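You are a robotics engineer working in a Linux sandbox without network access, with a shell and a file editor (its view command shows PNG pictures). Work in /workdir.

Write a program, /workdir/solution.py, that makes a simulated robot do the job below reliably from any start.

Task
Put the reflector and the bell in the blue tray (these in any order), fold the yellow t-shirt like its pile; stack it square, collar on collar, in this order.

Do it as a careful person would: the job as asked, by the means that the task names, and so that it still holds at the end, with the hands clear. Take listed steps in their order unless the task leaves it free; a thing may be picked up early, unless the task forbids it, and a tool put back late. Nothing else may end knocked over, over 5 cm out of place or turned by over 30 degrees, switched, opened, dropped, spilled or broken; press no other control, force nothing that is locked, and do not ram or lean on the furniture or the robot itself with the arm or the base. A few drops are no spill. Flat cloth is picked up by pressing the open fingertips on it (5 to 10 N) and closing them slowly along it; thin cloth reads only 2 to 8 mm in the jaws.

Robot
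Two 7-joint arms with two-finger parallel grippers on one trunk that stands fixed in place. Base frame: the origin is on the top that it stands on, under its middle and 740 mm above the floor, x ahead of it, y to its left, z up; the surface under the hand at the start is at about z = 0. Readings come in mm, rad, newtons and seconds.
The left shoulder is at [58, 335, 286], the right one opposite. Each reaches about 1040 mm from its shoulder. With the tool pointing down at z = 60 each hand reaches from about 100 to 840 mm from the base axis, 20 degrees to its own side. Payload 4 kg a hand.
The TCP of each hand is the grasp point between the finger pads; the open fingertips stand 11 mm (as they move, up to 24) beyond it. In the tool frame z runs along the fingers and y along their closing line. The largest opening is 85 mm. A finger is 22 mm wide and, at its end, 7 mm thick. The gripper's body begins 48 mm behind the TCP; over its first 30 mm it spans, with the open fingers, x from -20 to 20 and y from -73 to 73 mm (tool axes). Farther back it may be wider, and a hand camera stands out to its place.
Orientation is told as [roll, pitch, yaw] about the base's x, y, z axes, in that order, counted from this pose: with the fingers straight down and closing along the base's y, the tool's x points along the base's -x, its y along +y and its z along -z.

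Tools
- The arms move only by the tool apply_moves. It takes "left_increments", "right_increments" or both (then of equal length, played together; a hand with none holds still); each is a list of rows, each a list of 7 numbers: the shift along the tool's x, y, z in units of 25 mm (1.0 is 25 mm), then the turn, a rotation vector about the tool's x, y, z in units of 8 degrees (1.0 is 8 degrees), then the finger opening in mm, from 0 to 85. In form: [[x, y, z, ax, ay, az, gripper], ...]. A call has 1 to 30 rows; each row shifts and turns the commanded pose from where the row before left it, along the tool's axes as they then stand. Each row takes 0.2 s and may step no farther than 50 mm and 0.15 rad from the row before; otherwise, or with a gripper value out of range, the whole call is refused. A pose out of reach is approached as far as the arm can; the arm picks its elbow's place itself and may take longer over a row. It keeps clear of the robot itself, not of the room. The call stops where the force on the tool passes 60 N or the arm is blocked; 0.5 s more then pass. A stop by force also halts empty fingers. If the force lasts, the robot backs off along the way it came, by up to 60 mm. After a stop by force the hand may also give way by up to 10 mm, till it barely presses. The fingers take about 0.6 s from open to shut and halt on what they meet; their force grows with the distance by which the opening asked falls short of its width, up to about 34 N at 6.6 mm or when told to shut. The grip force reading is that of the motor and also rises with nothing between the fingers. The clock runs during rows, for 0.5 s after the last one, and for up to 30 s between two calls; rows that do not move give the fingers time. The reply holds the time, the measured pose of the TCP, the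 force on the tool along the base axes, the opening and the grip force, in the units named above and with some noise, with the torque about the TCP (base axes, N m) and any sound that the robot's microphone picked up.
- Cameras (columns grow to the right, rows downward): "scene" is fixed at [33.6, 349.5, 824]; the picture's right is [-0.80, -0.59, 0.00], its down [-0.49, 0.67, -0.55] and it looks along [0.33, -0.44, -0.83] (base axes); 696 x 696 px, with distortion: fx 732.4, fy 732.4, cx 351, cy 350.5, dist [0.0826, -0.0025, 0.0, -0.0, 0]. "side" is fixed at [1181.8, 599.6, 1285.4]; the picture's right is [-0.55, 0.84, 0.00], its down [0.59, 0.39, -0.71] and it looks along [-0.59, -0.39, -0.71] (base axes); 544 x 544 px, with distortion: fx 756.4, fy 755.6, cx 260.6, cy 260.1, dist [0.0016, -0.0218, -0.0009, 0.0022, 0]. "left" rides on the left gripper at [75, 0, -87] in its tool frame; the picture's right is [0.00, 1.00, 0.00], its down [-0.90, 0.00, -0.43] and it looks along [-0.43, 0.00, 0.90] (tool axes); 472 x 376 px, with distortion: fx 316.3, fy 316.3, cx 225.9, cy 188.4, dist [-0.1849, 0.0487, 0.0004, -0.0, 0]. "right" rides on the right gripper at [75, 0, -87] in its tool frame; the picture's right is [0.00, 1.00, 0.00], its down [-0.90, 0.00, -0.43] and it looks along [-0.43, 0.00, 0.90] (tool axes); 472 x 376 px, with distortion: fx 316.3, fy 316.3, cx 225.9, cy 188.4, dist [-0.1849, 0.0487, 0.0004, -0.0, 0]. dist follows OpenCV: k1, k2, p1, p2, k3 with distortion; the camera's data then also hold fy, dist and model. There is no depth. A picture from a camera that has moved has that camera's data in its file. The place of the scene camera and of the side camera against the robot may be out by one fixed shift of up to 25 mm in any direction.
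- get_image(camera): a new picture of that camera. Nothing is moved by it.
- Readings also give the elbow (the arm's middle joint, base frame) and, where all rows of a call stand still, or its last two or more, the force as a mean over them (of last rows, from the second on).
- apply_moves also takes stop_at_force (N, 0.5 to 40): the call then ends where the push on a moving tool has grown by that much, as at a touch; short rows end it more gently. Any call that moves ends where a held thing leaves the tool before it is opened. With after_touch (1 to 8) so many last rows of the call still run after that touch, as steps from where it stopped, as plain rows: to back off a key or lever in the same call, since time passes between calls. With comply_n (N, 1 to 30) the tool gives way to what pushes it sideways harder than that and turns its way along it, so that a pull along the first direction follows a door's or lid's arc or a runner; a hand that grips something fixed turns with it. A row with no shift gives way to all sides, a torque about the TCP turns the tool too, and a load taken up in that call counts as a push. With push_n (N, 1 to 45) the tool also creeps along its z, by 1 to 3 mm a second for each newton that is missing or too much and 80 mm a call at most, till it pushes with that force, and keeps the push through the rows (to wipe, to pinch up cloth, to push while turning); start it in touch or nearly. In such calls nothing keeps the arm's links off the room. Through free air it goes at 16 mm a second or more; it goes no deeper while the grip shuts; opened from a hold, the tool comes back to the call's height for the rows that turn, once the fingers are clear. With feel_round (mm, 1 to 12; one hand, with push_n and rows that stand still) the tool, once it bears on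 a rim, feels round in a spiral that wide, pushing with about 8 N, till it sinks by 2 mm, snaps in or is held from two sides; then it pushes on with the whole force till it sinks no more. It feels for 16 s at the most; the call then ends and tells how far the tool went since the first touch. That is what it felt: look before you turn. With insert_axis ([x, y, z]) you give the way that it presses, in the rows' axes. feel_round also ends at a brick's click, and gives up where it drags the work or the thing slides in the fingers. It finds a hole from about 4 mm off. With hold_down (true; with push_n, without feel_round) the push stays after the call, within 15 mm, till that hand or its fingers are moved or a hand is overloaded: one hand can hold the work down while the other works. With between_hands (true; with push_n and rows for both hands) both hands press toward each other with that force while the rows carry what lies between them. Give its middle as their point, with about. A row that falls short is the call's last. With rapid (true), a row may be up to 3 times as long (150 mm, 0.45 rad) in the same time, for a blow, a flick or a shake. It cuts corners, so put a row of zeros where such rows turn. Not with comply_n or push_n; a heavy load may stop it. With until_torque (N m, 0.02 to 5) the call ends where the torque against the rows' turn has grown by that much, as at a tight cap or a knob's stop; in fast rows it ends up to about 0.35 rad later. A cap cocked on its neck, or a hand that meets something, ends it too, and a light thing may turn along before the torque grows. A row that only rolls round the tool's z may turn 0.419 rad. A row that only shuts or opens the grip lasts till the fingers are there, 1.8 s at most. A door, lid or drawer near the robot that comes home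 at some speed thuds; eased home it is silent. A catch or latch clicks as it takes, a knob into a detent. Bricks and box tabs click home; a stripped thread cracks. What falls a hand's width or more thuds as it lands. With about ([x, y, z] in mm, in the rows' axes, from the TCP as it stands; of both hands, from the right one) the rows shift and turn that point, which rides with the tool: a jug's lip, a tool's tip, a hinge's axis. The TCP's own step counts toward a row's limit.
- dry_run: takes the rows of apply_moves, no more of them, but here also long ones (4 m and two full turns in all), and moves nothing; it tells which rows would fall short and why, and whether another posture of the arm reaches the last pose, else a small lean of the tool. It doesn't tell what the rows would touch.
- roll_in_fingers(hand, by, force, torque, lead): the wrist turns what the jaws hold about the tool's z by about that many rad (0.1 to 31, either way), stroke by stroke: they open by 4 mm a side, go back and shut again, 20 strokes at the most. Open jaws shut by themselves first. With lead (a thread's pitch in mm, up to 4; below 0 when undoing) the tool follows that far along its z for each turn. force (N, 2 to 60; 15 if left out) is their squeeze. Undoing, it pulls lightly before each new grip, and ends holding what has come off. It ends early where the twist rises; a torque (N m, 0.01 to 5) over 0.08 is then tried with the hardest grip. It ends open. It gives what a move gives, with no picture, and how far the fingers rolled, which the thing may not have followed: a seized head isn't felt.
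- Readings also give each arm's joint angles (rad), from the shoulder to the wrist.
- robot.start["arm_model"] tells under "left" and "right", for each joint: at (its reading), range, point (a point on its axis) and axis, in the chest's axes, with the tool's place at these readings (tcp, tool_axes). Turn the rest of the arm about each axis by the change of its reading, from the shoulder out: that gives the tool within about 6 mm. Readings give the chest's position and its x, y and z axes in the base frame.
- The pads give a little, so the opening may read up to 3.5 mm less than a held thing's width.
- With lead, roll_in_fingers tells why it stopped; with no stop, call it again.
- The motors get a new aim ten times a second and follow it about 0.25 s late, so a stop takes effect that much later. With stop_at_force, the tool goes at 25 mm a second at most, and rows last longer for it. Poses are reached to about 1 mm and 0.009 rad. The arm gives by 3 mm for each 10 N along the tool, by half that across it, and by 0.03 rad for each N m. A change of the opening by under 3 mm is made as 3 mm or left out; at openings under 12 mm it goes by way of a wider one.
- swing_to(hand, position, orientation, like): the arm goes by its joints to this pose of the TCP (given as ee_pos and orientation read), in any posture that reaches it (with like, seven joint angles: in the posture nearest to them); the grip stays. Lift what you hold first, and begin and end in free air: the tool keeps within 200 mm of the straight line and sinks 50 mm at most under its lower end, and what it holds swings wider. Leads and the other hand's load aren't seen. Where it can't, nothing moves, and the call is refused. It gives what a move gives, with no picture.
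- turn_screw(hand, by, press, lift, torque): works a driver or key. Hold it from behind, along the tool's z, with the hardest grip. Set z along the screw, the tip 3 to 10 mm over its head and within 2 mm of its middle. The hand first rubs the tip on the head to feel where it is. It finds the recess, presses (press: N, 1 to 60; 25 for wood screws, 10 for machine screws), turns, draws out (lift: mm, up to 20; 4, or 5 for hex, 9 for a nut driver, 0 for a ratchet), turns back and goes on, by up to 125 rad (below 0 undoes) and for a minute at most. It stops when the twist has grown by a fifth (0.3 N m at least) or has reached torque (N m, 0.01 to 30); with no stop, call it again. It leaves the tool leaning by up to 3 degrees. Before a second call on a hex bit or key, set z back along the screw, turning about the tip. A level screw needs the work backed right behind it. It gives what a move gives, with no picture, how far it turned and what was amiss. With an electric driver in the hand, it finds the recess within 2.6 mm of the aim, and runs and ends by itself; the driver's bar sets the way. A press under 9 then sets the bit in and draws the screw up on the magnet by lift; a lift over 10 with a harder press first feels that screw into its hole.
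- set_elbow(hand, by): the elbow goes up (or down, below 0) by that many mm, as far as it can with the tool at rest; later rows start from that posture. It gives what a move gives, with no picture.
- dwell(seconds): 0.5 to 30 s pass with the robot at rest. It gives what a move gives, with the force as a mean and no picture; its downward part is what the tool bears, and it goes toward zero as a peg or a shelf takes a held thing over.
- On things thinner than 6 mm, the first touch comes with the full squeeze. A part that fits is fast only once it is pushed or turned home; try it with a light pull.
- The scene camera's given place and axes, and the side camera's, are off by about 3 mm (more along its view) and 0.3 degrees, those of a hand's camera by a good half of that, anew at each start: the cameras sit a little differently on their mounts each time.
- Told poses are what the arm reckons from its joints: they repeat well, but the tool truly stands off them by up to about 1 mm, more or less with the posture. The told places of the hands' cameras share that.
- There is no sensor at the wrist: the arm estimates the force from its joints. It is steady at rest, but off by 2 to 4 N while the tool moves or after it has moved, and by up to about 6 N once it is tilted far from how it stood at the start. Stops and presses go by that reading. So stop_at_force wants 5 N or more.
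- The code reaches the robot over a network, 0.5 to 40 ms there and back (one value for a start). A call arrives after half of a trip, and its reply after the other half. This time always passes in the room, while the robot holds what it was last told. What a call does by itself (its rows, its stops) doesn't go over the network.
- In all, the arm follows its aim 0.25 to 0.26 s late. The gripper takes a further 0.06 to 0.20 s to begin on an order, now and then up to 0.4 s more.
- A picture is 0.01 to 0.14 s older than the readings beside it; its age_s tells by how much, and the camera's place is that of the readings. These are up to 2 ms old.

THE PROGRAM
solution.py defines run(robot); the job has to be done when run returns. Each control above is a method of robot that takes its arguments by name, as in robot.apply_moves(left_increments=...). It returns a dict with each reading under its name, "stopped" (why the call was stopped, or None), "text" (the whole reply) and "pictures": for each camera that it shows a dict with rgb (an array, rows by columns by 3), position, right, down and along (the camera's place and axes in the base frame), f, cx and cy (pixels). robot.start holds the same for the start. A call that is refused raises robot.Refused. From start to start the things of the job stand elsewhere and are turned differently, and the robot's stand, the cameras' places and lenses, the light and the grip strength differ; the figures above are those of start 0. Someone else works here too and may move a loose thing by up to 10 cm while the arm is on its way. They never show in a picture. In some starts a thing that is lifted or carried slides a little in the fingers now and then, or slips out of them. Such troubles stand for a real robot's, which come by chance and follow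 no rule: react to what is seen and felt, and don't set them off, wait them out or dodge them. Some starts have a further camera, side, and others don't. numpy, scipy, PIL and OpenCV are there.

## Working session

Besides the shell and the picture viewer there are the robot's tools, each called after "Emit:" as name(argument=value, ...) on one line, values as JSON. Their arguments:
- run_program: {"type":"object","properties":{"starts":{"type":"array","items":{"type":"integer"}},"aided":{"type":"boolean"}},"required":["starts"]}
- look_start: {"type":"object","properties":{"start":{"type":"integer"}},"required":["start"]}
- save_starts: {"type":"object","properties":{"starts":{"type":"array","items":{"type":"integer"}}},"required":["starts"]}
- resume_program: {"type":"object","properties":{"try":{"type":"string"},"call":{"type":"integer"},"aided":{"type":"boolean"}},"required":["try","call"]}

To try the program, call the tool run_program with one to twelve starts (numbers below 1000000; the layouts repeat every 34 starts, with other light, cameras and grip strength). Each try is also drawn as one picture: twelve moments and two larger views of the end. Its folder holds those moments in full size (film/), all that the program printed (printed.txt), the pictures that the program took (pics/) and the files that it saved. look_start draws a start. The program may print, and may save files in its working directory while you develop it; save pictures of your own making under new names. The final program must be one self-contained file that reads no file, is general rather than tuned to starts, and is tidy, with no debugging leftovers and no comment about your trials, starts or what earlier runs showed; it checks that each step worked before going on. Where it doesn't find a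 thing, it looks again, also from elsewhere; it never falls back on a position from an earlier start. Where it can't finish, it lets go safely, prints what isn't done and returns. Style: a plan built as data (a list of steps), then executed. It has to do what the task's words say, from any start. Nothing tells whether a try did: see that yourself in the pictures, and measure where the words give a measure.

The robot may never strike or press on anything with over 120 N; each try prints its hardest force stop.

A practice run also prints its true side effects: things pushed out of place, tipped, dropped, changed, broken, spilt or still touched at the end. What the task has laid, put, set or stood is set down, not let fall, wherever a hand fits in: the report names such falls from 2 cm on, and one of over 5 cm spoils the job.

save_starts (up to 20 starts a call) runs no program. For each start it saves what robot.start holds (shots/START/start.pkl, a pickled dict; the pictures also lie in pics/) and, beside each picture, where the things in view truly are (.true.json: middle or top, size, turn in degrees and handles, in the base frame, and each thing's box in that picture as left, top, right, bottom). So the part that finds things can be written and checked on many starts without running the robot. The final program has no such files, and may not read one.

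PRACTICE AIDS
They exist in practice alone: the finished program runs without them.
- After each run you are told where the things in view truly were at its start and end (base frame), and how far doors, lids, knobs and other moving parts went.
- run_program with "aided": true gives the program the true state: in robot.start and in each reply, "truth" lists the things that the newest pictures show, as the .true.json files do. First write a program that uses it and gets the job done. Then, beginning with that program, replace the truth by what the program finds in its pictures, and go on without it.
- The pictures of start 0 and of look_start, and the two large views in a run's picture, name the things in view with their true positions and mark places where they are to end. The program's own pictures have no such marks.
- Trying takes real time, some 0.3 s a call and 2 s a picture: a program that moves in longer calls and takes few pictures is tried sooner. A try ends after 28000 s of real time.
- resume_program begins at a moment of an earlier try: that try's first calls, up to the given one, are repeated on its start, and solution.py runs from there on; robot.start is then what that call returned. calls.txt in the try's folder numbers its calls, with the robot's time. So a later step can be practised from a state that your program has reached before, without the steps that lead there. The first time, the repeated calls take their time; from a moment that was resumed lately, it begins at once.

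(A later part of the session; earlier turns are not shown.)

```bash
cd /workdir; cat src/a_head.py src/b_arm.py
```

```text
"""Put the reflector and the bell in the tray, fold the t-shirt and stack it on its pile.

Lengths are in mm and angles in rad, in the robot's base frame. A hand's pose is the array
(x, y, z, yaw, lean_x, lean_y): the place of the shut fingertips, the turn about the vertical,
and the angle by which the fingers point away from straight down, as a vector on the table.
"""
import contextlib
import itertools
from dataclasses import dataclass, field, replace

import cv2
import numpy as np
from scipy import ndimage
from scipy.optimize import least_squares
from scipy.spatial.transform import Rotation

HANDS = ("left", "right")
SIDE = {"left": 1.0, "right": -1.0}
OTHER = {"left": "right", "right": "left"}


class Setback(Exception):
    """A step did not go as planned; the scene has to be looked at again."""


class Rumpled(Setback):
    """The shirt has lost its shape and has to be spread out again."""


def unit(v):
    v = np.asarray(v, float)
    return v / np.maximum(np.linalg.norm(v, axis=-1, keepdims=True), 1e-9)


def heading(angle):
    return np.stack([np.cos(angle), np.sin(angle)], -1)


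def bearing(v):
    v = np.asarray(v, float)
    return np.arctan2(v[..., 1], v[..., 0])


def across(v):
    """A vector on the table, turned left by a right angle."""
    v = np.asarray(v, float)
    return np.stack([-v[..., 1], v[..., 0]], -1)


def turned(vectors, angle):
    return np.cos(angle)[..., None] * vectors + np.sin(angle)[..., None] * across(vectors)


def wrap(angle, period=2 * np.pi):
    return (angle + period / 2) % period - period / 2


def over(value):
    return np.maximum(value, 0.0)


def at_height(xy, z):
    return np.array([xy[0], xy[1], z], float)


@dataclass
class Box:
    """An upright box on the table: its length lies along the direction angle."""
    middle: np.ndarray
    angle: float
    length: float
    width: float
    height: float = 0.0

    def local(self, xy):
        d = np.asarray(xy, float)[..., :2] - self.middle
        axis = heading(self.angle)
        return np.stack([d @ axis, d @ across(axis)], -1)

    def point(self, along, aside=0.0):
        axis = heading(self.angle)
        return self.middle + np.multiply.outer(along, axis) + np.multiply.outer(aside, across(axis))

    def corners(self):
        return self.point(np.array([1, 1, -1, -1]) * self.length / 2, np.array([1, -1, -1, 1]) * self.width / 2)

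    def distance(self, xy):
        """Distance from the outline; negative inside."""
        d = np.abs(self.local(xy)) - [self.length / 2, self.width / 2]
        return np.linalg.norm(over(d), axis=-1) + np.minimum(d.max(-1), 0)


# ---------------------------------------------------------------- the arms' geometry

TOOL_DOWN = np.diag([-1.0, 1.0, -1.0])
UPPER_ARM, FOREARM, WRIST_TO_TCP, TCP_TO_TIP = 421.0, 314.0, 309.5, 24.0
SHOULDER = {hand: np.array([60.0, 330.0 * SIDE[hand], 286.0]) for hand in HANDS}
# Balls (x, y, z, radius) that cover a hand, in its tool frame; the first are the fingers.
HAND_BALLS = np.array([
    (0, 0, 0, 24), (0, 36, -45, 31), (0, -36, -45, 31), (0, 0, -95, 45), (-45, 0, -95, 32), (75, 0, -87, 27),
    (55, 22, -175, 34), (55, -22, -175, 34), (0, 0, -160, 44), (0, 0, -235, 50), (0, 0, -310, 58)], float)
ARM_RADII = np.concatenate([HAND_BALLS[:, 3], [52, 52, 52, 65, 60, 58, 58, 58]])
COLUMN_BALLS = {hand: np.array([(*SHOULDER[hand][:2], z, r) for z, r in
                                ((30, 50), (90, 50), (150, 54), (215, 64), (286, 72))]) for hand in HANDS}
UPPER_ARM_BALLS = {hand: np.array([(*SHOULDER[hand][:2], z, 65) for z in (370, 450)]) for hand in HANDS}
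MAST_BALLS = np.array([(0, 0, 25, 55), (0, 0, 75, 58)] + [(-15, 0, z, 40) for z in range(130, 900, 60)], float)
# A hand's tilts: the pitch about its closing line, and then the roll about the level line across that.
TILTS = np.radians(list(itertools.product(np.arange(-67.5, 68, 7.5), np.arange(-105, 106, 15))))
BODY_MARGIN, TOO_TIGHT = 6.0, 30.0
SCOOP_LEAN = 0.16       # how much a hand leans to scoop up an edge, so that its outer finger runs along the table


@dataclass
class Limits:
    """The things that the hands keep clear of, and the poses (hand, pose) that an arm did not get to."""
    boxes: list = field(default_factory=list)
    missed: list = field(default_factory=list)


def tool_axes(pose):
    """The tool's axes, as the columns of a matrix, for any array of poses."""
    flat = np.reshape(pose, (-1, 6))
    zero = np.zeros(len(flat))
    lean = Rotation.from_rotvec(np.stack([flat[:, 5], -flat[:, 4], zero], -1)).as_matrix()
    yaw = Rotation.from_rotvec(np.stack([zero, zero, flat[:, 3]], -1)).as_matrix()
    return (lean @ yaw @ TOOL_DOWN).reshape(np.shape(pose)[:-1] + (3, 3))


def tcp_of(pose):
    return pose[..., :3] - TCP_TO_TIP * tool_axes(pose)[..., 2]


def easy_yaw(hand, xy):
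    """The yaw that leaves the last joint in the middle of its range."""
    return bearing(np.asarray(xy)[..., :2] - SHOULDER[hand][:2]) + SIDE[hand] * np.pi


def yaw_and_lean(axes, rough_yaw=0.0):
    lean = unit(axes[:2, 2]) * np.arccos(np.clip(-axes[2, 2], -1, 1))
    upright = Rotation.from_rotvec([-lean[1], lean[0], 0]).as_matrix() @ axes
    return np.array([rough_yaw + wrap(bearing(-upright[:2, 0]) - rough_yaw), *lean])


TILT_POSES = np.array([yaw_and_lean(Rotation.from_euler("yx", [-pitch, roll]).as_matrix() @ TOOL_DOWN)
                       for pitch, roll in TILTS])


def pose_from_reading(hand, reading):
    axes = Rotation.from_euler("xyz", reading[hand + "_orientation"]).as_matrix() @ TOOL_DOWN
    tip = np.array(reading[hand + "_ee_pos"]) + TCP_TO_TIP * axes[:, 2]
    rough_yaw = easy_yaw(hand, tip) - SIDE[hand] * reading[hand + "_joint angles"][6]
    return np.concatenate([tip, yaw_and_lean(axes, rough_yaw)])


def posture(hand, pose):
    """The arm with its elbow up: joint angles, shoulder-to-wrist distance and covering balls."""
    axes = tool_axes(pose)
    tool_x, tool_z = axes[..., 0], axes[..., 2]
    tcp = pose[..., :3] - TCP_TO_TIP * tool_z
    wrist = tcp - WRIST_TO_TCP * tool_z
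    reach = wrist - SHOULDER[hand]
    span = np.linalg.norm(reach, axis=-1)
    held = np.clip(span, 200, UPPER_ARM + FOREARM - 1)
    swing = bearing(reach)
    out = np.concatenate([heading(swing), np.zeros(swing.shape + (1,))], -1)
    aside = np.cross([0.0, 0.0, 1.0], out)
    lift = (np.arctan2(np.hypot(reach[..., 0], reach[..., 1]), reach[..., 2])
            - np.arccos((UPPER_ARM ** 2 + held ** 2 - FOREARM ** 2) / (2 * UPPER_ARM * held)))
    bend = np.arccos((held ** 2 - UPPER_ARM ** 2 - FOREARM ** 2) / (2 * UPPER_ARM * FOREARM))
    elbow = SHOULDER[hand] + UPPER_ARM * (np.sin(lift)[..., None] * out + np.cos(lift)[..., None] * [0, 0, 1.0])
    fore = unit(wrist - elbow)
    twist = np.arctan2((tool_z * aside).sum(-1), (tool_z * np.cross(aside, fore)).sum(-1))
    nod = np.arccos(np.clip((fore * tool_z).sum(-1), -1, 1))
    hinge = unit(np.cross(fore, tool_z))
    rough = pose[..., 3] - swing - SIDE[hand] * np.pi
    exact = np.arctan2((tool_x * hinge).sum(-1), (tool_x * np.cross(tool_z, hinge)).sum(-1))
    roll = rough + wrap(exact - rough)
    joints = np.stack([-SIDE[hand] * swing, lift, 0 * lift, bend, twist, nod, -SIDE[hand] * roll], -1)
    links = ([wrist + k * (elbow - wrist) for k in (0.25, 0.5, 0.75, 1.0)]
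             + [elbow + k * (SHOULDER[hand] - elbow) for k in (0.2, 0.4, 0.6, 0.8)])
    balls = np.concatenate([tcp[..., None, :] + np.swapaxes(axes @ HAND_BALLS[:, :3].T, -1, -2),
                            np.stack(links, -2)], -2)
    return joints, span, balls


def gap(balls, radii, others, other_radii):
    """The least distance between two sets of balls."""
    a, b = balls.astype(np.float32), others.astype(np.float32)
    squared = (a * a).sum(-1)[..., :, None] + (b * b).sum(-1)[..., None, :] - 2 * a @ np.swapaxes(b, -1, -2)
    return (np.sqrt(over(squared)) - (radii[:, None] + other_radii).astype(np.float32)).min((-1, -2))


def crowding(clearance, wanted):
    return (over(wanted - clearance) / wanted) ** 2 * 10 + over(-clearance) * 4


def strain(hand, pose, limits):
    """How near poses come to joint limits, singular postures and fixed things; also the arm's balls."""
    joints, span, balls = posture(hand, pose)
    lift, twist, nod, roll = joints[..., 1], joints[..., 4], joints[..., 5], joints[..., 6]
    cost = 10 * ((over(275 - span) / 18) ** 2 + (over(span - 700) / 15) ** 2 + (over(0.2 - lift) / 0.1) ** 2
                 + (over(0.55 - nod) / 0.12) ** 2 + (over(nod - 1.8) / 0.12) ** 2
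                 + (over(np.abs(twist) - 0.8 - over(span - 600) / 70) / 0.3) ** 2 + (over(np.abs(roll) - 2.3) / 0.25) ** 2)
    fixed = np.concatenate([MAST_BALLS, COLUMN_BALLS[OTHER[hand]], UPPER_ARM_BALLS[OTHER[hand]]])
    own, count = COLUMN_BALLS[hand], len(HAND_BALLS)
    cost += 2 * crowding(gap(balls, ARM_RADII, fixed[:, :3], fixed[:, 3]) - BODY_MARGIN, 16)
    cost += 2 * crowding(gap(balls[..., :count, :], ARM_RADII[:count], own[:, :3], own[:, 3]) - BODY_MARGIN, 16)
    body, radii = balls[..., 1:count, :], ARM_RADII[1:count]
    room = body[..., 2] - radii
    for missed in (missed for owner, missed in limits.missed if owner == hand):
        cost += 20 * over(1 - np.linalg.norm((pose - missed) / [200, 200, 250, 0.7, 0.4, 0.4], axis=-1))
    for box in limits.boxes:
        room = np.minimum(room, np.hypot(over(box.distance(body)), over(body[..., 2] - box.height)) - radii)
    return cost + crowding(room.min(-1), 10), balls


def finger_squeeze(pose, opening, boxes):
    """By how much the opened fingers come too near to the boxes that stand higher than their tips."""
    sides = np.outer([1, -1], opening / 2 + np.array([0, 14])).ravel()
    outline = np.array(list(itertools.product((-11, 0, 11), sides, (0, -30))))
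    points = pose[..., None, :3] + np.swapaxes(tool_axes(pose) @ outline.T, -1, -2)
    return sum(over(6 - box.distance(points).min(-1)) * (box.height > pose[..., 2] + 10) for box in boxes)


@dataclass
class Track:
    """Where one hand's fingertips go, and what is asked of the hand's orientation on the way."""
    points: np.ndarray
    closing: float              # the wished direction of the closing line at the first point
    insist: float               # how much that direction matters
    steady: np.ndarray          # how much it matters from point to point that no pitching twists the cloth
    turns: np.ndarray = 0.0     # the hand's turn since the first point
    leans: np.ndarray = 0.0     # the wished lean
    rolls: np.ndarray = 0.8     # the greatest roll; at the first point there is none, so both fingertips bear alike
    hangs: np.ndarray = 0.0     # how far the cloth hangs; a pinch taken askew is then pitched to let it hang straight
    drawback: float = 0.0       # how much worse this track is for the cloth than the best of its kind
    opening: float = 36.0       # of the fingers as they come down
    scoop: np.ndarray = (0, 0)  # the way in which one finger comes in over the cloth's edge while the other stays


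def sweep_of(pose, scoop):
    """The closing line's direction that agrees with a scoop; zero where there is none."""
    line = unit(tool_axes(pose)[..., :2, 1])
    return np.sign(line @ scoop)[..., None] * line


def opened(pose, opening, scoop):
    """The pose in which the finger that stays during a scoop stands where it does when the fingers are shut."""
    shifted = pose.copy()
    shifted[..., :2] -= sweep_of(pose, scoop) * over(opening - 6) / 2
    return shifted


class Choices:
    """All orientations that a hand could take along a track, with their own cost."""

    def __init__(self, hand, track, limits):
        easy = easy_yaw(hand, track.points[0])
        yaws = easy + wrap(track.closing + np.pi / 2 - easy, np.pi / 12) + np.arange(-10, 11) * np.pi / 12
        first = track.insist * np.sin(yaws + np.pi / 2 - track.closing) ** 2 + 0.15 * (yaws - easy) ** 2
        self.first, yaws = first[first < TOO_TIGHT], yaws[first < TOO_TIGHT]
        self.tilts, self.poses, self.costs, self.balls = [], [], [], []
        self.steady = np.broadcast_to(track.steady, len(track.points) - 1)
        turns, hangs = (np.broadcast_to(values, len(track.points)) for values in (track.turns, track.hangs))
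        self.pitching = np.outer(np.diff(hangs), -np.arcsin(np.cos(track.closing - yaws)))[..., None, None]
        leans = np.broadcast_to(track.leans, (len(track.points), 2))
        rolls = np.broadcast_to(track.rolls, len(track.points)) * (np.arange(len(track.points)) > 0)
        for point, turn, wished, roll in zip(track.points, turns, leans, rolls):
            allowed = np.abs(TILTS[:, 1]) <= roll
            yaw = (yaws + turn)[:, None]
            poses = np.zeros((len(yaws), allowed.sum(), 6))
            poses[..., :3], poses[..., 3] = point, yaw + TILT_POSES[allowed, 0]
            poses[..., 4:] = turned(TILT_POSES[allowed, 1:], yaw)
            weight = 9.0 if wished.any() or not roll else 2.0
            unwished = weight * ((poses[..., 4:] - wished) ** 2).sum(-1)
            scoop = (0, 0) if self.poses else track.scoop
            poses[..., 4:] += SCOOP_LEAN * sweep_of(poses, scoop)
            cost, balls = strain(hand, opened(poses, track.opening, scoop), limits)
            if not self.poses:
                cost += 4 * len(track.points) * finger_squeeze(opened(poses, track.opening, scoop), track.opening, limits.boxes)
            self.tilts.append(TILTS[allowed])
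            self.poses.append(poses)
            self.costs.append(cost + unwished)
            self.balls.append(balls)

    def best(self, other=None):
        """The cheapest smooth choice beside the other arm's balls: poses, balls, own cost, crowding."""
        total, links, meeting = self.first[:, None], [], []
        for k, tilts in enumerate(self.tilts):
            meeting.append(0 * self.costs[k] if other is None
                           else crowding(gap(self.balls[k], ARM_RADII, other[k], ARM_RADII), 35))
            if k:
                change = tilts[:, None] - self.tilts[k - 1]
                twist = np.abs(change[..., 0] - self.pitching[k - 1])
                options = total[:, None, :] + self.steady[k - 1] * twist + 4.0 * change[..., 1] ** 2
                links.append(options.argmin(-1))
                total = options.min(-1)
            total = total + self.costs[k] + meeting[k]
        yaw, tilt = np.unravel_index(total.argmin(), total.shape)
        cost, chosen = total[yaw, tilt], [tilt]
        for link in reversed(links):
            chosen.insert(0, link[yaw, chosen[0]])
        met = sum(m[yaw, t] for m, t in zip(meeting, chosen))
        return (np.array([p[yaw, t] for p, t in zip(self.poses, chosen)]),
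                [b[yaw, t] for b, t in zip(self.balls, chosen)], cost - met, met)


def orient(tracks, limits):
    """Poses for the hands along their tracks, and the cost per point."""
    choices = {hand: Choices(hand, track, limits) for hand, track in tracks.items()}
    count = len(next(iter(tracks.values())).points)
    if len(tracks) == 1:
        (hand, choice), = choices.items()
        poses, _, cost, _ = choice.best()
        return {hand: poses}, cost / count
    results = []
    for hand in HANDS:
        picked = {hand: choices[hand].best()}
        for _ in range(3):
            hand = OTHER[hand]
            picked[hand] = choices[hand].best(picked[OTHER[hand]][1])
        results.append(({h: picked[h][0] for h in HANDS},
                        (sum(picked[h][2] for h in HANDS) + picked[hand][3]) / count))
    return min(results, key=lambda result: result[1])


def worst_strain(paths, limits):
    """The highest strain of both arms along paths of equal length, between their points too."""
    fine = {hand: np.concatenate([p[:1]] + [np.linspace(a, b, 4)[1:] for a, b in zip(p, p[1:])])
            for hand, p in paths.items()}
    cost, balls = zip(*(strain(hand, fine[hand], limits) for hand in HANDS))
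    return float((np.maximum(*cost) + crowding(gap(balls[0], ARM_RADII, balls[1], ARM_RADII), 35)).max())
```

```bash
cd /workdir; cat src/c_move.py src/d_look.py
```

```text
# ---------------------------------------------------------------- moving the arms

ROW_SHIFT, ROW_TURN, ROWS_PER_CALL = 46.0, 0.135, 30
OPEN, CLEAR_HEIGHT = 85.0, 150.0
LEAN_CHANGES = np.array([(0, 0, 0, 0, *change) for change in itertools.product(np.linspace(-0.4, 0.4, 5), repeat=2)])


def raised(pose, height):
    return pose + [0, 0, height, 0, 0, 0]


def in_free_air(pose, height=CLEAR_HEIGHT):
    """A pose lifted to a height; near the table a leaning hand is drawn back along its fingers."""
    back = pose[4:] * over(min(height, CLEAR_HEIGHT) - pose[2])
    return pose + [*-back, over(height - pose[2]), 0, 0, 0]


def eased(hand, pose, limits):
    """A pose with its lean changed as far as that spares the arm."""
    poses = pose + LEAN_CHANGES
    return poses[(strain(hand, poses, limits)[0] + 15 * np.linalg.norm(LEAN_CHANGES, axis=1)).argmin()]


def steps_along(way):
    """The shifts and the turns from each pose to the next, in the tool's axes."""
    axes = tool_axes(way)
    back = np.swapaxes(axes[:-1], 1, 2)
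    return (back @ np.diff(tcp_of(way), axis=0)[..., None])[..., 0], Rotation.from_matrix(back @ axes[1:]).as_rotvec()


def to_polar(hand, pose):
    """A pose as seen from the shoulder: bearing, radius, height, yaw off the easy one, lean out and aside."""
    out = pose[:2] - SHOULDER[hand][:2]
    angle = bearing(out)
    return np.array([angle, np.linalg.norm(out), pose[2], pose[3] - easy_yaw(hand, pose), *turned(pose[4:], -angle)])


def from_polar(hand, polar):
    polar = np.asarray(polar, float)
    angle = polar[..., 0]
    return np.concatenate([SHOULDER[hand][:2] + polar[..., 1:2] * heading(angle), polar[..., 2:3],
                           (angle + SIDE[hand] * np.pi + polar[..., 3])[..., None],
                           turned(polar[..., 4:], angle)], -1)


def route(hand, start, goal, height, limits):
    """Poses that lead up from start, round the shoulder and down to goal."""
    near = np.linalg.norm(goal[:2] - start[:2]) < 30 and np.abs(goal[3:] - start[3:]).max() < 0.2
    ends = [to_polar(hand, pose if near else eased(hand, in_free_air(pose, height), limits)) for pose in (start, goal)]
    return np.concatenate([[start], from_polar(hand, np.linspace(*ends, 4)), [goal]])


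class Arms:
    """Both arms: the poses they were sent to, and the moves from there."""

    def __init__(self, robot):
        self.robot = robot
        self.limits = Limits()
        self.grip = {hand: OPEN for hand in HANDS}
        self.rows = {hand: [] for hand in HANDS}
        self.busy = set()
        self.reading = robot.start
        self.pose = self.measured()

    def measured(self):
        return {hand: pose_from_reading(hand, self.reading) for hand in HANDS}

    def width(self, hand):
        return self.reading[hand + "_gripper_width"]

    def call(self, control, **arguments):
        try:
            self.reading = getattr(self.robot, control)(**arguments)
        except self.robot.Refused as refusal:
            self.pose = self.measured()
            raise Setback(f"{control} was refused: {refusal}")

    def add(self, poses=None, grips=None, step=ROW_SHIFT, rows=1):
        """Append rows that lead straight to the poses; the openings hold from the first of them."""
        poses, grips = poses or {}, grips or {}
        for hand, pose in poses.items():
            shift, turn = 8 * np.linalg.norm(steps_along(np.linspace(self.pose[hand], pose, 9)), axis=-1).max(-1)
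            rows = max(rows, int(np.ceil(shift / step)), int(np.ceil(turn / ROW_TURN)))
        if not rows:
            return
        self.grip.update(grips)
        self.busy.update(poses, grips)
        for hand in HANDS:
            way = np.linspace(self.pose[hand], poses.get(hand, self.pose[hand]), rows + 1)
            shifts, turns = steps_along(way)
            self.rows[hand] += np.column_stack([shifts / 25, np.degrees(turns) / 8, [self.grip[hand]] * rows]).tolist()
            self.pose[hand] = way[-1]

    def play(self, exact=True, **options):
        """Run the rows collected so far; tells whether the hands arrived, as they have to if exact is set."""
        rows, busy = self.rows, self.busy or set(HANDS)
        self.rows, self.busy = {hand: [] for hand in HANDS}, set()
        stopped = None
        for first in range(0, len(rows["left"]), ROWS_PER_CALL):
            part = {hand: rows[hand][first:first + ROWS_PER_CALL] for hand in busy}
            self.call("apply_moves", **{hand + "_increments": part[hand] for hand in busy}, **options)
            stopped = self.reading["stopped"]
            if stopped or "out of reach" in self.reading["text"]:
                break
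        measured = self.measured()
        arrived = not stopped and all(np.linalg.norm(tcp_of(measured[hand]) - tcp_of(self.pose[hand])) < 12
                                      for hand in busy)
        if options or not arrived:
            self.pose.update({hand: measured[hand] for hand in busy})
        if exact and not arrived:
            raise Setback(f"the move ended early: {stopped or 'out of reach'}")
        return arrived

    def follow(self, paths, step=ROW_SHIFT):
        for poses in zip(*paths.values()):
            moved = {hand: pose for hand, pose in zip(paths, poses) if np.abs(pose - self.pose[hand]).max() > 1e-6}
            self.add(moved, step=step, rows=0)

    def lift(self, hands, height, step=ROW_SHIFT):
        self.add({hand: eased(hand, in_free_air(self.pose[hand], height), self.limits) for hand in hands}, step=step)
        self.play(exact=False)

    def swing(self, hand, pose):
        """Go to a pose by the joints, in the posture with the elbow up; tells whether there was a way."""
        turn = Rotation.from_matrix(tool_axes(pose) @ TOOL_DOWN).as_euler("xyz")
        try:
            self.call("swing_to", hand=hand, position=tcp_of(pose).tolist(), orientation=turn.tolist(),
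                      like=posture(hand, pose)[0].tolist())
        except Setback:
            return False
        self.pose[hand] = self.measured()[hand]
        return True

    def aside(self, hand, others, sight=None):
        """A resting pose that is clear of the other hand's poses and of the balls in sight."""
        polar = np.array([(SIDE[hand] * angle, radius, z, 0, 0, 0) for angle in np.radians(np.arange(-20, 91, 15))
                          for radius in (350, 480) for z in (240, 380)])
        poses = np.concatenate([[self.pose[hand]], from_polar(hand, polar)])
        cost, balls = strain(hand, poses, self.limits)
        other = posture(OTHER[hand], np.reshape(others, (-1, 6)))[2]
        cost += crowding(gap(balls[:, None], ARM_RADII, other[None], ARM_RADII).min(1), 90)
        if sight is not None:
            cost += crowding(gap(balls, ARM_RADII, sight, np.full(len(sight), 25.0)), 20)
        cost += np.linalg.norm(poses[:, :3] - self.pose[hand][:3], axis=1) / 300 + over(CLEAR_HEIGHT - poses[:, 2])
        return poses[cost.argmin()]

    def free_way(self, goals):
        """The easiest paths through free air to the goals; None if there are none."""
        orders = [[goals]]
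        for first in HANDS:
            second = OTHER[first]
            out_of_the_way = self.aside(second, route(first, self.pose[first], goals[first], CLEAR_HEIGHT, self.limits))
            orders.append([{first: goals[first]}, {second: goals[second]}])
            orders.append([{second: out_of_the_way}, {first: goals[first]}, {second: goals[second]}])
        options = []
        for order, height in itertools.product(orders, (CLEAR_HEIGHT, 300.0)):
            at, legs = dict(self.pose), []
            for leg in order:
                legs.append({hand: route(hand, at[hand], leg.get(hand, at[hand]), height, self.limits) for hand in HANDS})
                at.update(leg)
            paths = {hand: np.concatenate([leg[hand] for leg in legs]) for hand in HANDS}
            options.append((worst_strain(paths, self.limits) + 2 * len(order) + height / 150, paths))
        cost, paths = min(options, key=lambda option: option[0])
        now = worst_strain({hand: self.pose[hand][None] for hand in HANDS}, self.limits)
        return paths if cost < 4 * TOO_TIGHT + now else None

    def go_home(self):
        """Lift both hands and bring each arm before its shoulder, with its elbow up."""
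        self.pose = self.measured()
        self.lift(HANDS, CLEAR_HEIGHT)
        homes = {hand: from_polar(hand, [0, 400, 330, 0, 0, 0]) for hand in HANDS}
        left_over = [hand for hand in sorted(HANDS, key=lambda hand: -SIDE[hand] * self.pose[hand][1])
                     if not self.swing(hand, homes[hand])]
        if left_over:
            self.follow(self.free_way(homes)
                        or {hand: route(hand, self.pose[hand], homes[hand], 300, self.limits) for hand in HANDS})
            self.play(exact=False)
        for hand in left_over:
            self.swing(hand, homes[hand])

    def travel(self, goals, grips):
        """Go through free air to the goals, setting the openings on the way; if that fails, by way of home."""
        goals = {**self.pose, **goals}
        for second_try in (False, True):
            if second_try:
                self.go_home()
            paths = self.free_way(goals)
            if paths:
                self.follow({hand: path[:2] for hand, path in paths.items()})
                self.grip.update(grips)
                self.follow({hand: path[2:] for hand, path in paths.items()})
                self.add(grips=grips)
                if self.play(exact=False):
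                    return
        self.limits.missed += [(hand, goals[hand]) for hand in grips]
        raise Setback("there is no free way for the arms")
# ---------------------------------------------------------------- looking

CAMERA_PLACE = np.array([75.0, 0.0, -87.0])
CAMERA_AXES = np.array([[0.0, 1.0, 0.0], [-0.90, 0.0, -0.43], [-0.43, 0.0, 0.90]]).T


class Sheet:
    """A map of square cells on the table; rows grow with x and columns with y."""

    def __init__(self, low, high, cell):
        self.low, self.cell = np.asarray(low, float), cell
        self.shape = tuple(np.ceil((np.asarray(high) - self.low) / cell).astype(int))
        self.xy = self.place(np.stack(np.indices(self.shape), -1))

    @classmethod
    def around(cls, middle, reach, cell):
        return cls(np.asarray(middle) - reach, np.asarray(middle) + reach, cell)

    def place(self, cells):
        return self.low + self.cell * np.asarray(cells)

    def read(self, image, xy, outside=0.0):
        cells = np.moveaxis((np.asarray(xy)[..., :2] - self.low) / self.cell, -1, 0)
        flat = ndimage.map_coordinates(image, cells.reshape(2, -1), output=np.float32, order=1, cval=outside)
        return flat.reshape(cells.shape[1:])


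def behind_fingers(x, y):
    """Which places of a hand camera's picture (in focal lengths from its middle) the open fingers hide."""
    return (y > 0.115) & (np.abs(x) > 0.305 + 0.35 * over(y - 0.27))


class View:
    """One picture of a hand's camera, with the parts that show the robot itself masked."""

    def __init__(self, picture, balls):
        self.rgb = np.asarray(picture["rgb"])
        self.position = np.asarray(picture["position"], float)
        self.axes = np.array([picture[key] for key in ("right", "down", "along")], float).T
        self.focal = np.array([picture["f"], picture.get("fy", picture["f"])])
        self.middle = np.array([picture["cx"], picture["cy"]])
        self.dist = picture.get("dist", [0.0] * 5)
        rows, columns = np.indices(self.rgb.shape[:2])
        hidden = behind_fingers((columns - self.middle[0]) / self.focal[0], (rows - self.middle[1]) / self.focal[1])
        hidden = hidden.astype(np.uint8)
        for *centre, radius in balls:
            sight = centre - self.position
            first = unit(np.cross(sight, self.axes[:, 0]))
            ring = heading(np.linspace(0, 2 * np.pi, 16)) @ np.array([first, unit(np.cross(sight, first))])
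            outline = self.pixels(centre + 1.1 * radius * ring)
            outline = outline[outline[:, 0] > -999]
            if len(outline) > 2:
                cv2.fillConvexPoly(hidden, cv2.convexHull(outline.astype(np.int32)), 1)
        self.free = 1 - hidden
        self.free[[0, -1]] = self.free[:, [0, -1]] = 0

    def pixels(self, points):
        local = (points - self.position) @ self.axes
        x, y = (local[..., k] / np.maximum(local[..., 2], 1.0) for k in (0, 1))
        k1, k2, p1, p2, k3 = self.dist
        r = np.minimum(x * x + y * y, 3.0)
        gain = 1 + r * (k1 + r * (k2 + r * k3))
        bent = np.stack([x * gain + 2 * p1 * x * y + p2 * (r + 2 * x * x),
                         y * gain + 2 * p2 * x * y + p1 * (r + 2 * y * y)], -1)
        return np.where((r < 3.0)[..., None], bent * self.focal + self.middle, -1000.0)

    def top(self, sheet, z):
        """The picture laid onto the level plane at height z, and where it shows that plane."""
        where = self.pixels(np.dstack([sheet.xy, np.full(sheet.shape, z)])).astype(np.float32)
        return (cv2.remap(self.rgb, where, None, cv2.INTER_CUBIC),
                cv2.remap(self.free, where, None, cv2.INTER_NEAREST) > 0)


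class Mosaic:
    """Several pictures as one: each place is taken from the one that sees it most steeply."""

    def __init__(self, views):
        self.views = views

    def top(self, sheet, z):
        image, best = np.zeros(sheet.shape + (3,), np.uint8), np.zeros(sheet.shape)
        for view in self.views:
            rgb, seen = view.top(sheet, z)
            steepness = seen / (1 + np.linalg.norm(sheet.xy - view.position[:2], axis=-1))
            image[steepness > best] = rgb[steepness > best]
            best = np.maximum(best, steepness)
        return image, best > 0


def viewpoint(arms, points, hands=HANDS, nearest=230.0, avoid=(), aim=None):
    """The hand and the pose from which the points are all seen, as near and as steeply above the aim as may be."""
    aim = points.mean(0) if aim is None else aim
    offsets = np.arange(-270, 271, 54)
    grid = np.array(list(itertools.product(offsets, offsets, (150, 210, 280, 350, 420, 490),
                                           np.radians(np.arange(-90, 91, 30)), np.radians([-12, 0, 12, 25, 38]))))
    best = []
    for hand in hands:
        tips = np.column_stack([aim[:2] + grid[:, :2], grid[:, 2]])
        yaws = easy_yaw(hand, tips) + grid[:, 3]
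        poses = np.column_stack([tips, yaws, -grid[:, 4:] * heading(yaws)])
        axes = tool_axes(poses)
        cameras = tips + axes @ (CAMERA_PLACE - [0, 0, TCP_TO_TIP])
        local = (points[None] - cameras[:, None]) @ axes @ CAMERA_AXES
        x, y = (local[..., k] / np.maximum(local[..., 2], 1.0) for k in (0, 1))
        hidden = (np.abs(x) > 0.72) | (np.abs(y) > 0.58) | behind_fingers(x, y)
        sight = aim - cameras
        distance = np.linalg.norm(sight, axis=1)
        cost = (40 * hidden.mean(1) + np.abs(distance - nearest) / 80 + 10 * (1 - (sight[:, 2] / distance) ** 2)
                + np.abs(poses[:, 3] - arms.pose[hand][3]) * 0.25
                + np.linalg.norm(tips - arms.pose[hand][:3], axis=1) / 700)
        for view in avoid:
            cost += over(120 - np.linalg.norm(cameras - view.position, axis=1)) / 20
        reachable = np.linalg.norm(tips - (WRIST_TO_TCP + TCP_TO_TIP) * axes[..., 2] - SHOULDER[hand], axis=1) < 700
        few = np.argsort(cost + 100 * ~reachable)[:600]
        cost = cost[few] + strain(hand, poses[few], arms.limits)[0]
        best.append((cost.min(), hand, poses[few[cost.argmin()]], cameras[few[cost.argmin()]]))
    return min(best, key=lambda choice: choice[0])[1:]


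def snap(arms, hand):
    fixed = np.concatenate([MAST_BALLS, *COLUMN_BALLS.values()])
    other = np.column_stack([posture(OTHER[hand], arms.pose[OTHER[hand]])[2], ARM_RADII])
    return View(arms.robot.get_image(camera=hand)["pictures"][hand], np.concatenate([fixed, other]))


def look_at(arms, points, **wishes):
    """Take a picture that shows the points, with the other arm out of the way."""
    hand, pose, camera = viewpoint(arms, points, **wishes)
    sight = np.linspace(points, np.tile(camera, (len(points), 1)), 8).reshape(-1, 3)
    arms.travel({hand: pose, OTHER[hand]: arms.aside(OTHER[hand], pose, sight)}, {hand: OPEN})
    return snap(arms, hand)


def disc(middle, radius, z=0.0):
    """Points that stand for a round patch."""
    ring = np.asarray(middle)[:2] + radius * heading(np.arange(12) * np.pi / 6)
    return np.column_stack([ring, np.full(12, z)])
```

```bash
cd /workdir; cat src/e_find.py src/f_scene.py
```

```text
# ---------------------------------------------------------------- finding things

TRAY_SIZE, PILE_SIZE = (170.0, 130.0, 35.0), (229.0, 189.0, 42.0)
REFLECTOR_SIZE, BELL_SIZE = (60.0, 36.0, 24.0), (56.0, 43.0, 35.0)
# Half the outline of a folded shirt, as (toward the collar, aside) from its middle.
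FOLDED_HALF = [(-112, 0), (-112, 76), (-103, 84), (0, 88), (83, 90), (96, 64), (108, 50), (100, 25), (98, 0)]


class Colours:
    """Which cells of a picture have which colour, told by ratios so that the brightness does not matter."""

    def __init__(self, rgb, seen):
        red, green, blue = np.moveaxis(np.log(cv2.GaussianBlur(rgb.astype(np.float32), (0, 0), 0.8) + 6), -1, 0)
        self.seen, self.light, self.warmth = seen, (red + green) / 2, red - blue
        yellowness = 2 * green - red - blue
        brown = seen & (self.warmth > 0.35) & (self.warmth < 1.1) & (np.abs(yellowness) < 0.25)
        self.table_warmth, plain = np.median([self.warmth[brown], yellowness[brown]], 1) if brown.any() else (0.65, 0)
        self.table = brown & (self.warmth > self.table_warmth - 0.25)
        self.yellow = seen & (yellowness > plain + 0.27) & (self.warmth > 0.6)
        self.blue = seen & (green - blue < -0.14) & (self.warmth < -0.2)
        self.red = seen & (red - green > 0.9)


def smoothed(mask, cells):
    return cv2.GaussianBlur(mask.astype(np.float32), (0, 0), cells) > 0.5


def blobs(mask, sheet, least):
    """The connected parts of a mask with at least that area, holes filled, the largest first."""
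    labels, count = ndimage.label(mask)
    areas = np.bincount(labels.ravel(), minlength=count + 1)[1:] * sheet.cell ** 2
    return [ndimage.binary_fill_holes(labels == k + 1) for k in np.argsort(-areas) if areas[k] >= least]


def enclosing_box(xy, height=0.0):
    middle, size, degrees = cv2.minAreaRect(np.asarray(xy, np.float32))
    angle = np.radians(degrees + (90 if size[1] > size[0] else 0))
    return Box(np.array(middle), angle, max(size), min(size), height)


def signed_distance(mask, sheet):
    """For each cell the distance from the mask's edge; negative inside."""
    inside, outside = (cv2.distanceTransform(m.astype(np.uint8), cv2.DIST_L2, 5) for m in (mask, ~mask))
    return (outside - inside + mask - 0.5) * sheet.cell


def mirrored(half):
    half = np.array(half, float)
    return np.concatenate([half, half[::-1] * [1, -1]])


def evenly(line, spacing):
    """Points at even distances along a line."""
    way = np.concatenate([[0], np.cumsum(np.linalg.norm(np.diff(line, axis=0), axis=1))])
    steps = np.linspace(0, way[-1], max(int(way[-1] / spacing), 2), endpoint=False)
    return np.stack([np.interp(steps, way, line[:, k]) for k in (0, 1)], -1)


def fit_outline(sheet, mask, outline, guess):
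    """The place and angle (x, y, angle) at which an outline lies best on a mask's edge, and its misfits."""
    distance = signed_distance(mask, sheet)

    def misfit(place):
        return sheet.read(distance, place[:2] + turned(outline, place[2] / 100), 50.0)

    start = np.array([guess[0], guess[1], guess[2] * 100])
    best = least_squares(lambda step: misfit(start + step - 1), np.ones(3), loss="cauchy", f_scale=5.0, diff_step=0.2)
    place = start + best.x - 1
    return place * [1, 1, 0.01], misfit(place)


def print_mask(colours, cloth, sheet):
    """The cells of a cloth that bear the print: they are both darker and greyer than the cloth round them."""
    inner = (signed_distance(cloth, sheet) < -12) & colours.seen
    weight = inner.astype(np.float32)
    near = np.maximum(cv2.GaussianBlur(weight, (0, 0), 16 / sheet.cell), 1e-6)
    dark, grey = (cv2.GaussianBlur(layer * weight, (0, 0), 16 / sheet.cell) / near - layer > 0.08
                  for layer in (colours.light, colours.warmth))
    return inner & dark & grey


def find_tray(view, sheet, allowed=True):
    colours = Colours(*view.top(sheet, TRAY_SIZE[2]))
    for blob in blobs(colours.blue & allowed, sheet, 6000):
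        box = enclosing_box(sheet.xy[blob], TRAY_SIZE[2])
        if abs(box.length - TRAY_SIZE[0]) < 22 and abs(box.width - TRAY_SIZE[1]) < 22:
            return Box(box.middle, box.angle, *TRAY_SIZE)


def find_reflector(view, sheet, allowed=True):
    colours = Colours(*view.top(sheet, 20.0))
    for blob in blobs(colours.red & allowed, sheet, 450):
        box = enclosing_box(sheet.xy[blob], REFLECTOR_SIZE[2])
        if 45 < box.length < 80 and 14 < box.width < 55 and colours.seen[box.distance(sheet.xy) < 4].all():
            return box


def find_bell(view, sheet, allowed=True):
    """The bell is a grey disc with a sharp edge all round; its angle is that of its dark lever."""
    colours = Colours(*view.top(sheet, 16.0))
    radius = BELL_SIZE[1] / 2
    steps = np.arange(-int(36 / sheet.cell), int(36 / sheet.cell) + 1) * sheet.cell
    inner = np.hypot(*np.meshgrid(steps, steps)) < radius - 2
    grey = cv2.filter2D(over(1 - np.abs(colours.warmth - 0.1) / 0.6), -1, inner / inner.sum())
    whole = cv2.blur(colours.seen.astype(np.float32), inner.shape, borderType=cv2.BORDER_CONSTANT) > 0.9
    places = sheet.xy[(grey > 0.5) & whole & allowed]
    if not len(places):
        return None
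    angles = np.radians(np.arange(0, 360, 5))
    inside, outside = (places[:, None] + (radius + step) * heading(angles[::3]) for step in (-4, 4))
    edge = sum(np.abs(sheet.read(layer, inside) - sheet.read(layer, outside)) * weight
               for layer, weight in ((colours.warmth, 1.0), (colours.light, 0.4)))
    score = np.sort(edge, axis=1)[:, :16].mean(1)
    if score.max() < 0.2:
        return None
    middle = places[score > 0.95 * score.max()]
    middle = middle[np.linalg.norm(middle - places[score.argmax()], axis=1) < 10].mean(0)
    spokes = middle + np.multiply.outer([radius + 4, radius + 7], heading(angles))
    shade = sheet.read(colours.light + over(colours.warmth) + colours.blue, spokes).mean(0)
    shade = ndimage.gaussian_filter1d(shade, 1.2, mode="wrap") - ndimage.median_filter(shade, 15, mode="wrap")
    return Box(middle, angles[shade.argmin()], *BELL_SIZE)


def find_pile(view, sheet, allowed=True):
    """The pile has the outline of a folded shirt and a print; its angle points to the collar."""
    colours = Colours(*view.top(sheet, PILE_SIZE[2] - 8))
    parts = blobs(colours.yellow & allowed, sheet, 20000)
    if not parts:
        return None
    cloth = np.any(parts, axis=0)
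    printed, depth = print_mask(colours, cloth, sheet), -signed_distance(cloth, sheet)
    peaks, count = ndimage.label((depth > 60) & (depth > ndimage.maximum_filter(depth, int(90 / sheet.cell)) - 6))
    outline, fits = evenly(mirrored(FOLDED_HALF), 8), []
    for peak, angle in itertools.product(range(1, count + 1), np.radians(np.arange(0, 360, 45))):
        place, misfit = fit_outline(sheet, cloth, outline, [*sheet.xy[peaks == peak].mean(0), angle])
        box = Box(place[:2], place[2], *PILE_SIZE)
        along = box.local(sheet.xy[printed & (box.distance(sheet.xy) < -15)])[:, 0]
        chest_print = ((along < 0).sum() - (along > 15).sum()) * sheet.cell ** 2
        fits.append((np.minimum(np.abs(misfit), 15).mean() - np.clip(chest_print / 400, -3, 3), box))
    misfit, box = min(fits, key=lambda fit: fit[0], default=(np.inf, None))
    return box if misfit < 4.5 else None


def table_map(views, sheet):
    """The table as a box, boxes for the foreign things on it, and the cells that have been seen."""
    table, foreign, seen = (np.zeros(sheet.shape) for _ in range(3))
    for view in views:
        colours = Colours(*view.top(sheet, 0.0))
        table += colours.table
        known = (colours.yellow | colours.blue | colours.red).astype(np.uint8)
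        foreign += colours.seen & ~colours.table & ~cv2.dilate(known, np.ones((21, 21))).astype(bool)
        seen += colours.seen
    parts = blobs(smoothed(table > seen / 2, 2.0), sheet, 50000)
    if not parts:
        raise Setback("the table is not in sight")
    box = enclosing_box(sheet.xy[parts[0]])
    things = blobs(smoothed((foreign == seen) & (seen > 0), 2.0) & (box.distance(sheet.xy) < -15), sheet, 4000)
    return box, [enclosing_box(sheet.xy[thing], 110.0) for thing in things], seen > 0
# ---------------------------------------------------------------- the scene and the small things

FINDERS = {"tray": (find_tray, 120.0), "pile": (find_pile, 165.0),
           "reflector": (find_reflector, 70.0), "bell": (find_bell, 70.0)}
# The overview: for each picture the hands' (bearing outward in degrees, radius, lean outward in degrees).
OVERVIEW = [{"left": (50, 400, 10), "right": (50, 400, 10)}, {"left": (0, 430, 20), "right": (0, 430, 20)},
            {"left": (-45, 450, 0)}]
SMALL_THINGS = ("reflector", "bell")
CARRY_HEIGHT, TRAY_FLOOR, TRAY_SLOTS = 50.0, 4.0, (38.0, -38.0)


def resting_on(pose):
    """The pose in which a leaning fingertip's lower edge is where the middle of the tip was."""
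    return pose + [*(6 * pose[4:]), 7 * np.sin(np.linalg.norm(pose[4:])), 0, 0, 0]


class Scene:
    """The arms and all that has been seen on the table."""

    def __init__(self, robot):
        self.arms = Arms(robot)
        self.sheet = Sheet((-250, -1150), (1050, 1150), 3.5)
        self.views, self.fixed, self.things = [], [], {}
        self.table = self.seen = self.shirt = self.place = self.frame = self.cloth = None
        self.held = []          # where the hands last let go of the shirt
        self.folded = False     # whether folding has begun since the shirt was spread
        self.stacked = None     # the packet's place while it lies on the pile

    def note(self, name, box):
        self.things[name] = box
        self.arms.limits.boxes = self.fixed + [box for name, box in self.things.items() if name in ("tray", "pile")]

    def map_table(self):
        self.table, self.fixed, self.seen = table_map(self.views, self.sheet)
        rear = -np.sign(across(heading(self.table.angle))[0]) * (self.table.width / 2 + 500)
        self.fixed.append(Box(self.table.point(0.0, rear), self.table.angle, 4000.0, 1000.0, 2000.0))

    def spot(self, name, views, sheet):
        allowed = self.table.distance(sheet.xy) < (-22 if name == "bell" else 10)
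        if name == "bell":
            allowed &= (sheet.xy[..., 0] > 30) & np.all([box.distance(sheet.xy) > 25 for box in self.fixed], 0)
        return next(filter(None, (FINDERS[name][0](view, sheet, allowed) for view in views)), None)

    def places_to_search(self, near):
        """Patches that cover the table within reach: first those not seen yet, then those near a place."""
        places = self.sheet.xy[::70, ::70].reshape(-1, 2)
        reach = np.min([np.linalg.norm(places - SHOULDER[hand][:2], axis=1) for hand in HANDS], 0)
        places = places[(self.table.distance(places) < 60) & (places[:, 0] > 100) & (reach < 850)]
        if near is not None:
            return places[np.argsort(np.linalg.norm(places - near, axis=1))]
        return places[np.argsort(self.sheet.read(cv2.blur(self.seen.astype(np.float32), (70, 70)), places))]

    def locate(self, name, hands=HANDS):
        """Measure a thing from close by; search the table if it is not where it was last seen."""
        radius, guess = FINDERS[name][1], self.things.get(name)
        places, views = iter(self.places_to_search(guess and guess.middle)), []
        for _ in range(16):
            if guess is None:
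                place = next(places, None)
                if place is None:
                    break
                self.views.append(look_at(self.arms, disc(place, 230), avoid=views))
                self.map_table()
                guess = self.spot(name, self.views[-1:], self.sheet)
                continue
            views.append(look_at(self.arms, disc(guess.middle, radius), hands=hands, avoid=views))
            box = self.spot(name, views[-1:], Sheet.around(guess.middle, radius + 130, 1.5))
            if box and np.linalg.norm(box.middle - guess.middle) < 30:
                self.note(name, box)
                return box
            guess = box
        raise Setback(f"the {name} was not found")


def overview(scene):
    """Bring the arms into their working posture and take pictures of the whole table."""
    arms = scene.arms
    arms.go_home()
    scene.views = []
    for stands in OVERVIEW:
        arms.travel({hand: from_polar(hand, [SIDE[hand] * np.radians(angle), radius, 450, 0, np.radians(lean), 0])
                     for hand, (angle, radius, lean) in stands.items()}, dict.fromkeys(HANDS, OPEN))
        scene.views += [snap(arms, hand) for hand in stands]


def survey(scene):
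    """Find the table and the things on it."""
    overview(scene)
    scene.map_table()
    for name in FINDERS:
        box = scene.spot(name, [Mosaic(scene.views), *scene.views], scene.sheet)
        if box:
            scene.note(name, box)
    scene.locate("pile")
    scene.shirt = spot_shirt(scene)


def spot_shirt(scene):
    """The box round the largest yellow cloth beside the pile."""
    xy = scene.sheet.xy
    loose = (scene.things["pile"].distance(xy) > 25) & (scene.table.distance(xy) < 30)
    parts = blobs(Colours(*Mosaic(scene.views).top(scene.sheet, 20.0)).yellow & loose, scene.sheet, 9000)
    return enclosing_box(xy[parts[0]], 110.0) if parts else None


def plan_pick(scene, name):
    """The hand, its opening and its poses (take, lift, carry, set down) for putting a thing in the tray."""
    thing, tray = scene.things[name], scene.things["tray"]
    heap = [scene.shirt] if scene.shirt else []
    others = [box for other, box in scene.things.items() if other != name] + heap
    slot = max((tray.point(along) for along in TRAY_SLOTS),
               key=lambda slot: min([box.distance(slot) for box in others if box is not tray] + [60]))
    grips = ([(90, thing.width), (0, thing.length)] if name == "reflector"
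             else [(degrees, thing.width) for degrees in (90, 70, 110, 50, 130)])
    points = np.array([at_height(thing.middle, 3), at_height(thing.middle, CARRY_HEIGHT),
                       at_height(slot, CARRY_HEIGHT), at_height(slot, 3 + TRAY_FLOOR)])
    limits, options = Limits(scene.fixed + heap + [scene.things["pile"]], scene.arms.limits.missed), []
    for (rank, (degrees, width)), hand, flip in itertools.product(enumerate(grips), HANDS, (False, True)):
        closing, opening = thing.angle + np.radians(degrees), min(width + 28, OPEN)
        turn = wrap(tray.angle + np.pi / 2 - closing, np.pi)
        turn -= flip * np.sign(turn) * np.pi
        track = Track(points, closing, 400, 1e4, turn * np.array([0, 0, 1, 1]), rolls=0.0)
        poses, cost = orient({hand: track}, limits)
        cost += over(width - 45) / 5 + rank + abs(turn)
        cost += 3 * finger_squeeze(poses[hand][0], opening, others)
        options.append((cost, hand, opening, width, np.array([resting_on(pose) for pose in poses[hand]])))
    cost, *choice = min(options, key=lambda option: option[0])
    if cost > 3 * TOO_TIGHT:
        raise Setback(f"the {name} is out of reach")
    return choice


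def lower(arms, hand, pose, force):
    """Go down to a pose or until something is touched; tells how far above the pose the hand ended."""
    arms.add({hand: pose})
    arms.play(exact=False, stop_at_force=force)
    return arms.pose[hand][2] - pose[2]


def in_tray(scene, name):
    thing = scene.things.get(name)
    return thing is not None and scene.things["tray"].distance(thing.middle) < -15


def put_in_tray(scene, name):
    arms = scene.arms
    scene.locate("tray")
    scene.locate(name)
    if in_tray(scene, name):
        return
    hand, opening, width, (take, lift, carry, put) = plan_pick(scene, name)
    above = raised(take, 85)
    arms.travel({hand: above, OTHER[hand]: arms.aside(OTHER[hand], [above, take, carry])}, {hand: OPEN})
    view = snap(arms, hand)
    now = scene.spot(name, [view], Sheet.around(take[:2], 150, 1.5))
    slant = np.linalg.norm(view.position[:2] - take[:2]) / view.position[2]
    if now and np.linalg.norm(now.middle - scene.things[name].middle) > 9 + 16 * slant:
        scene.note(name, now)
        raise Setback(f"the {name} has moved")
    arms.add({hand: lift}, {hand: opening})
    arms.play()
    if lower(arms, hand, take, 10) > 6:
        raise Setback(f"the fingers came down on something beside the {name}")
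    arms.add(grips={hand: 0.0})
    arms.add(grips={hand: 0.0})
    arms.play()
    held = arms.width(hand)
    if abs(held - width) > 12:
        raise Setback(f"the {name} is not in the fingers")
    arms.add({hand: lift}, step=25)
    arms.add({hand: carry}, step=30)
    arms.play()
    if abs(arms.width(hand) - held) > 8:
        raise Setback(f"the {name} slipped out")
    if lower(arms, hand, raised(put, -4), 7) > 26:
        arms.add({hand: carry})
        arms.add({hand: lift}, step=30)
        arms.play()
        lower(arms, hand, raised(take, -4), 7)
        raise Setback(f"the way into the tray was not free for the {name}")
    scene.note(name, Box(put[:2], 0.0, *BELL_SIZE))
    arms.add(grips={hand: min(held + 14, OPEN)}, rows=2)
    arms.add({hand: raised(put, 80)}, step=25)
    arms.play()
    scene.locate("tray")
    scene.locate(name)
    if not in_tray(scene, name):
        raise Setback(f"the {name} is not in the tray")


def set_down(arms):
    """Lower whatever the hands hold, right where they are, until it bears on something."""
    arms.pose = arms.measured()
    hands = [hand for hand in HANDS if arms.grip[hand] < 1 and arms.width(hand) > 1]
    if hands:
        arms.add({hand: raised(arms.pose[hand], min(60 - arms.pose[hand][2], 0)) for hand in hands}, step=25)
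        arms.play(exact=False, stop_at_force=8)
    for hand in hands:
        lower(arms, hand, resting_on(raised(arms.pose[hand], 4 - arms.pose[hand][2])), 7)


def let_go(arms):
    """Set down whatever the hands hold, open them and lift them clear."""
    set_down(arms)
    arms.add(grips={hand: min(arms.width(hand) + 24, OPEN) for hand in HANDS if arms.grip[hand] < 30}, rows=2)
    arms.lift(HANDS, 120, step=25)
```

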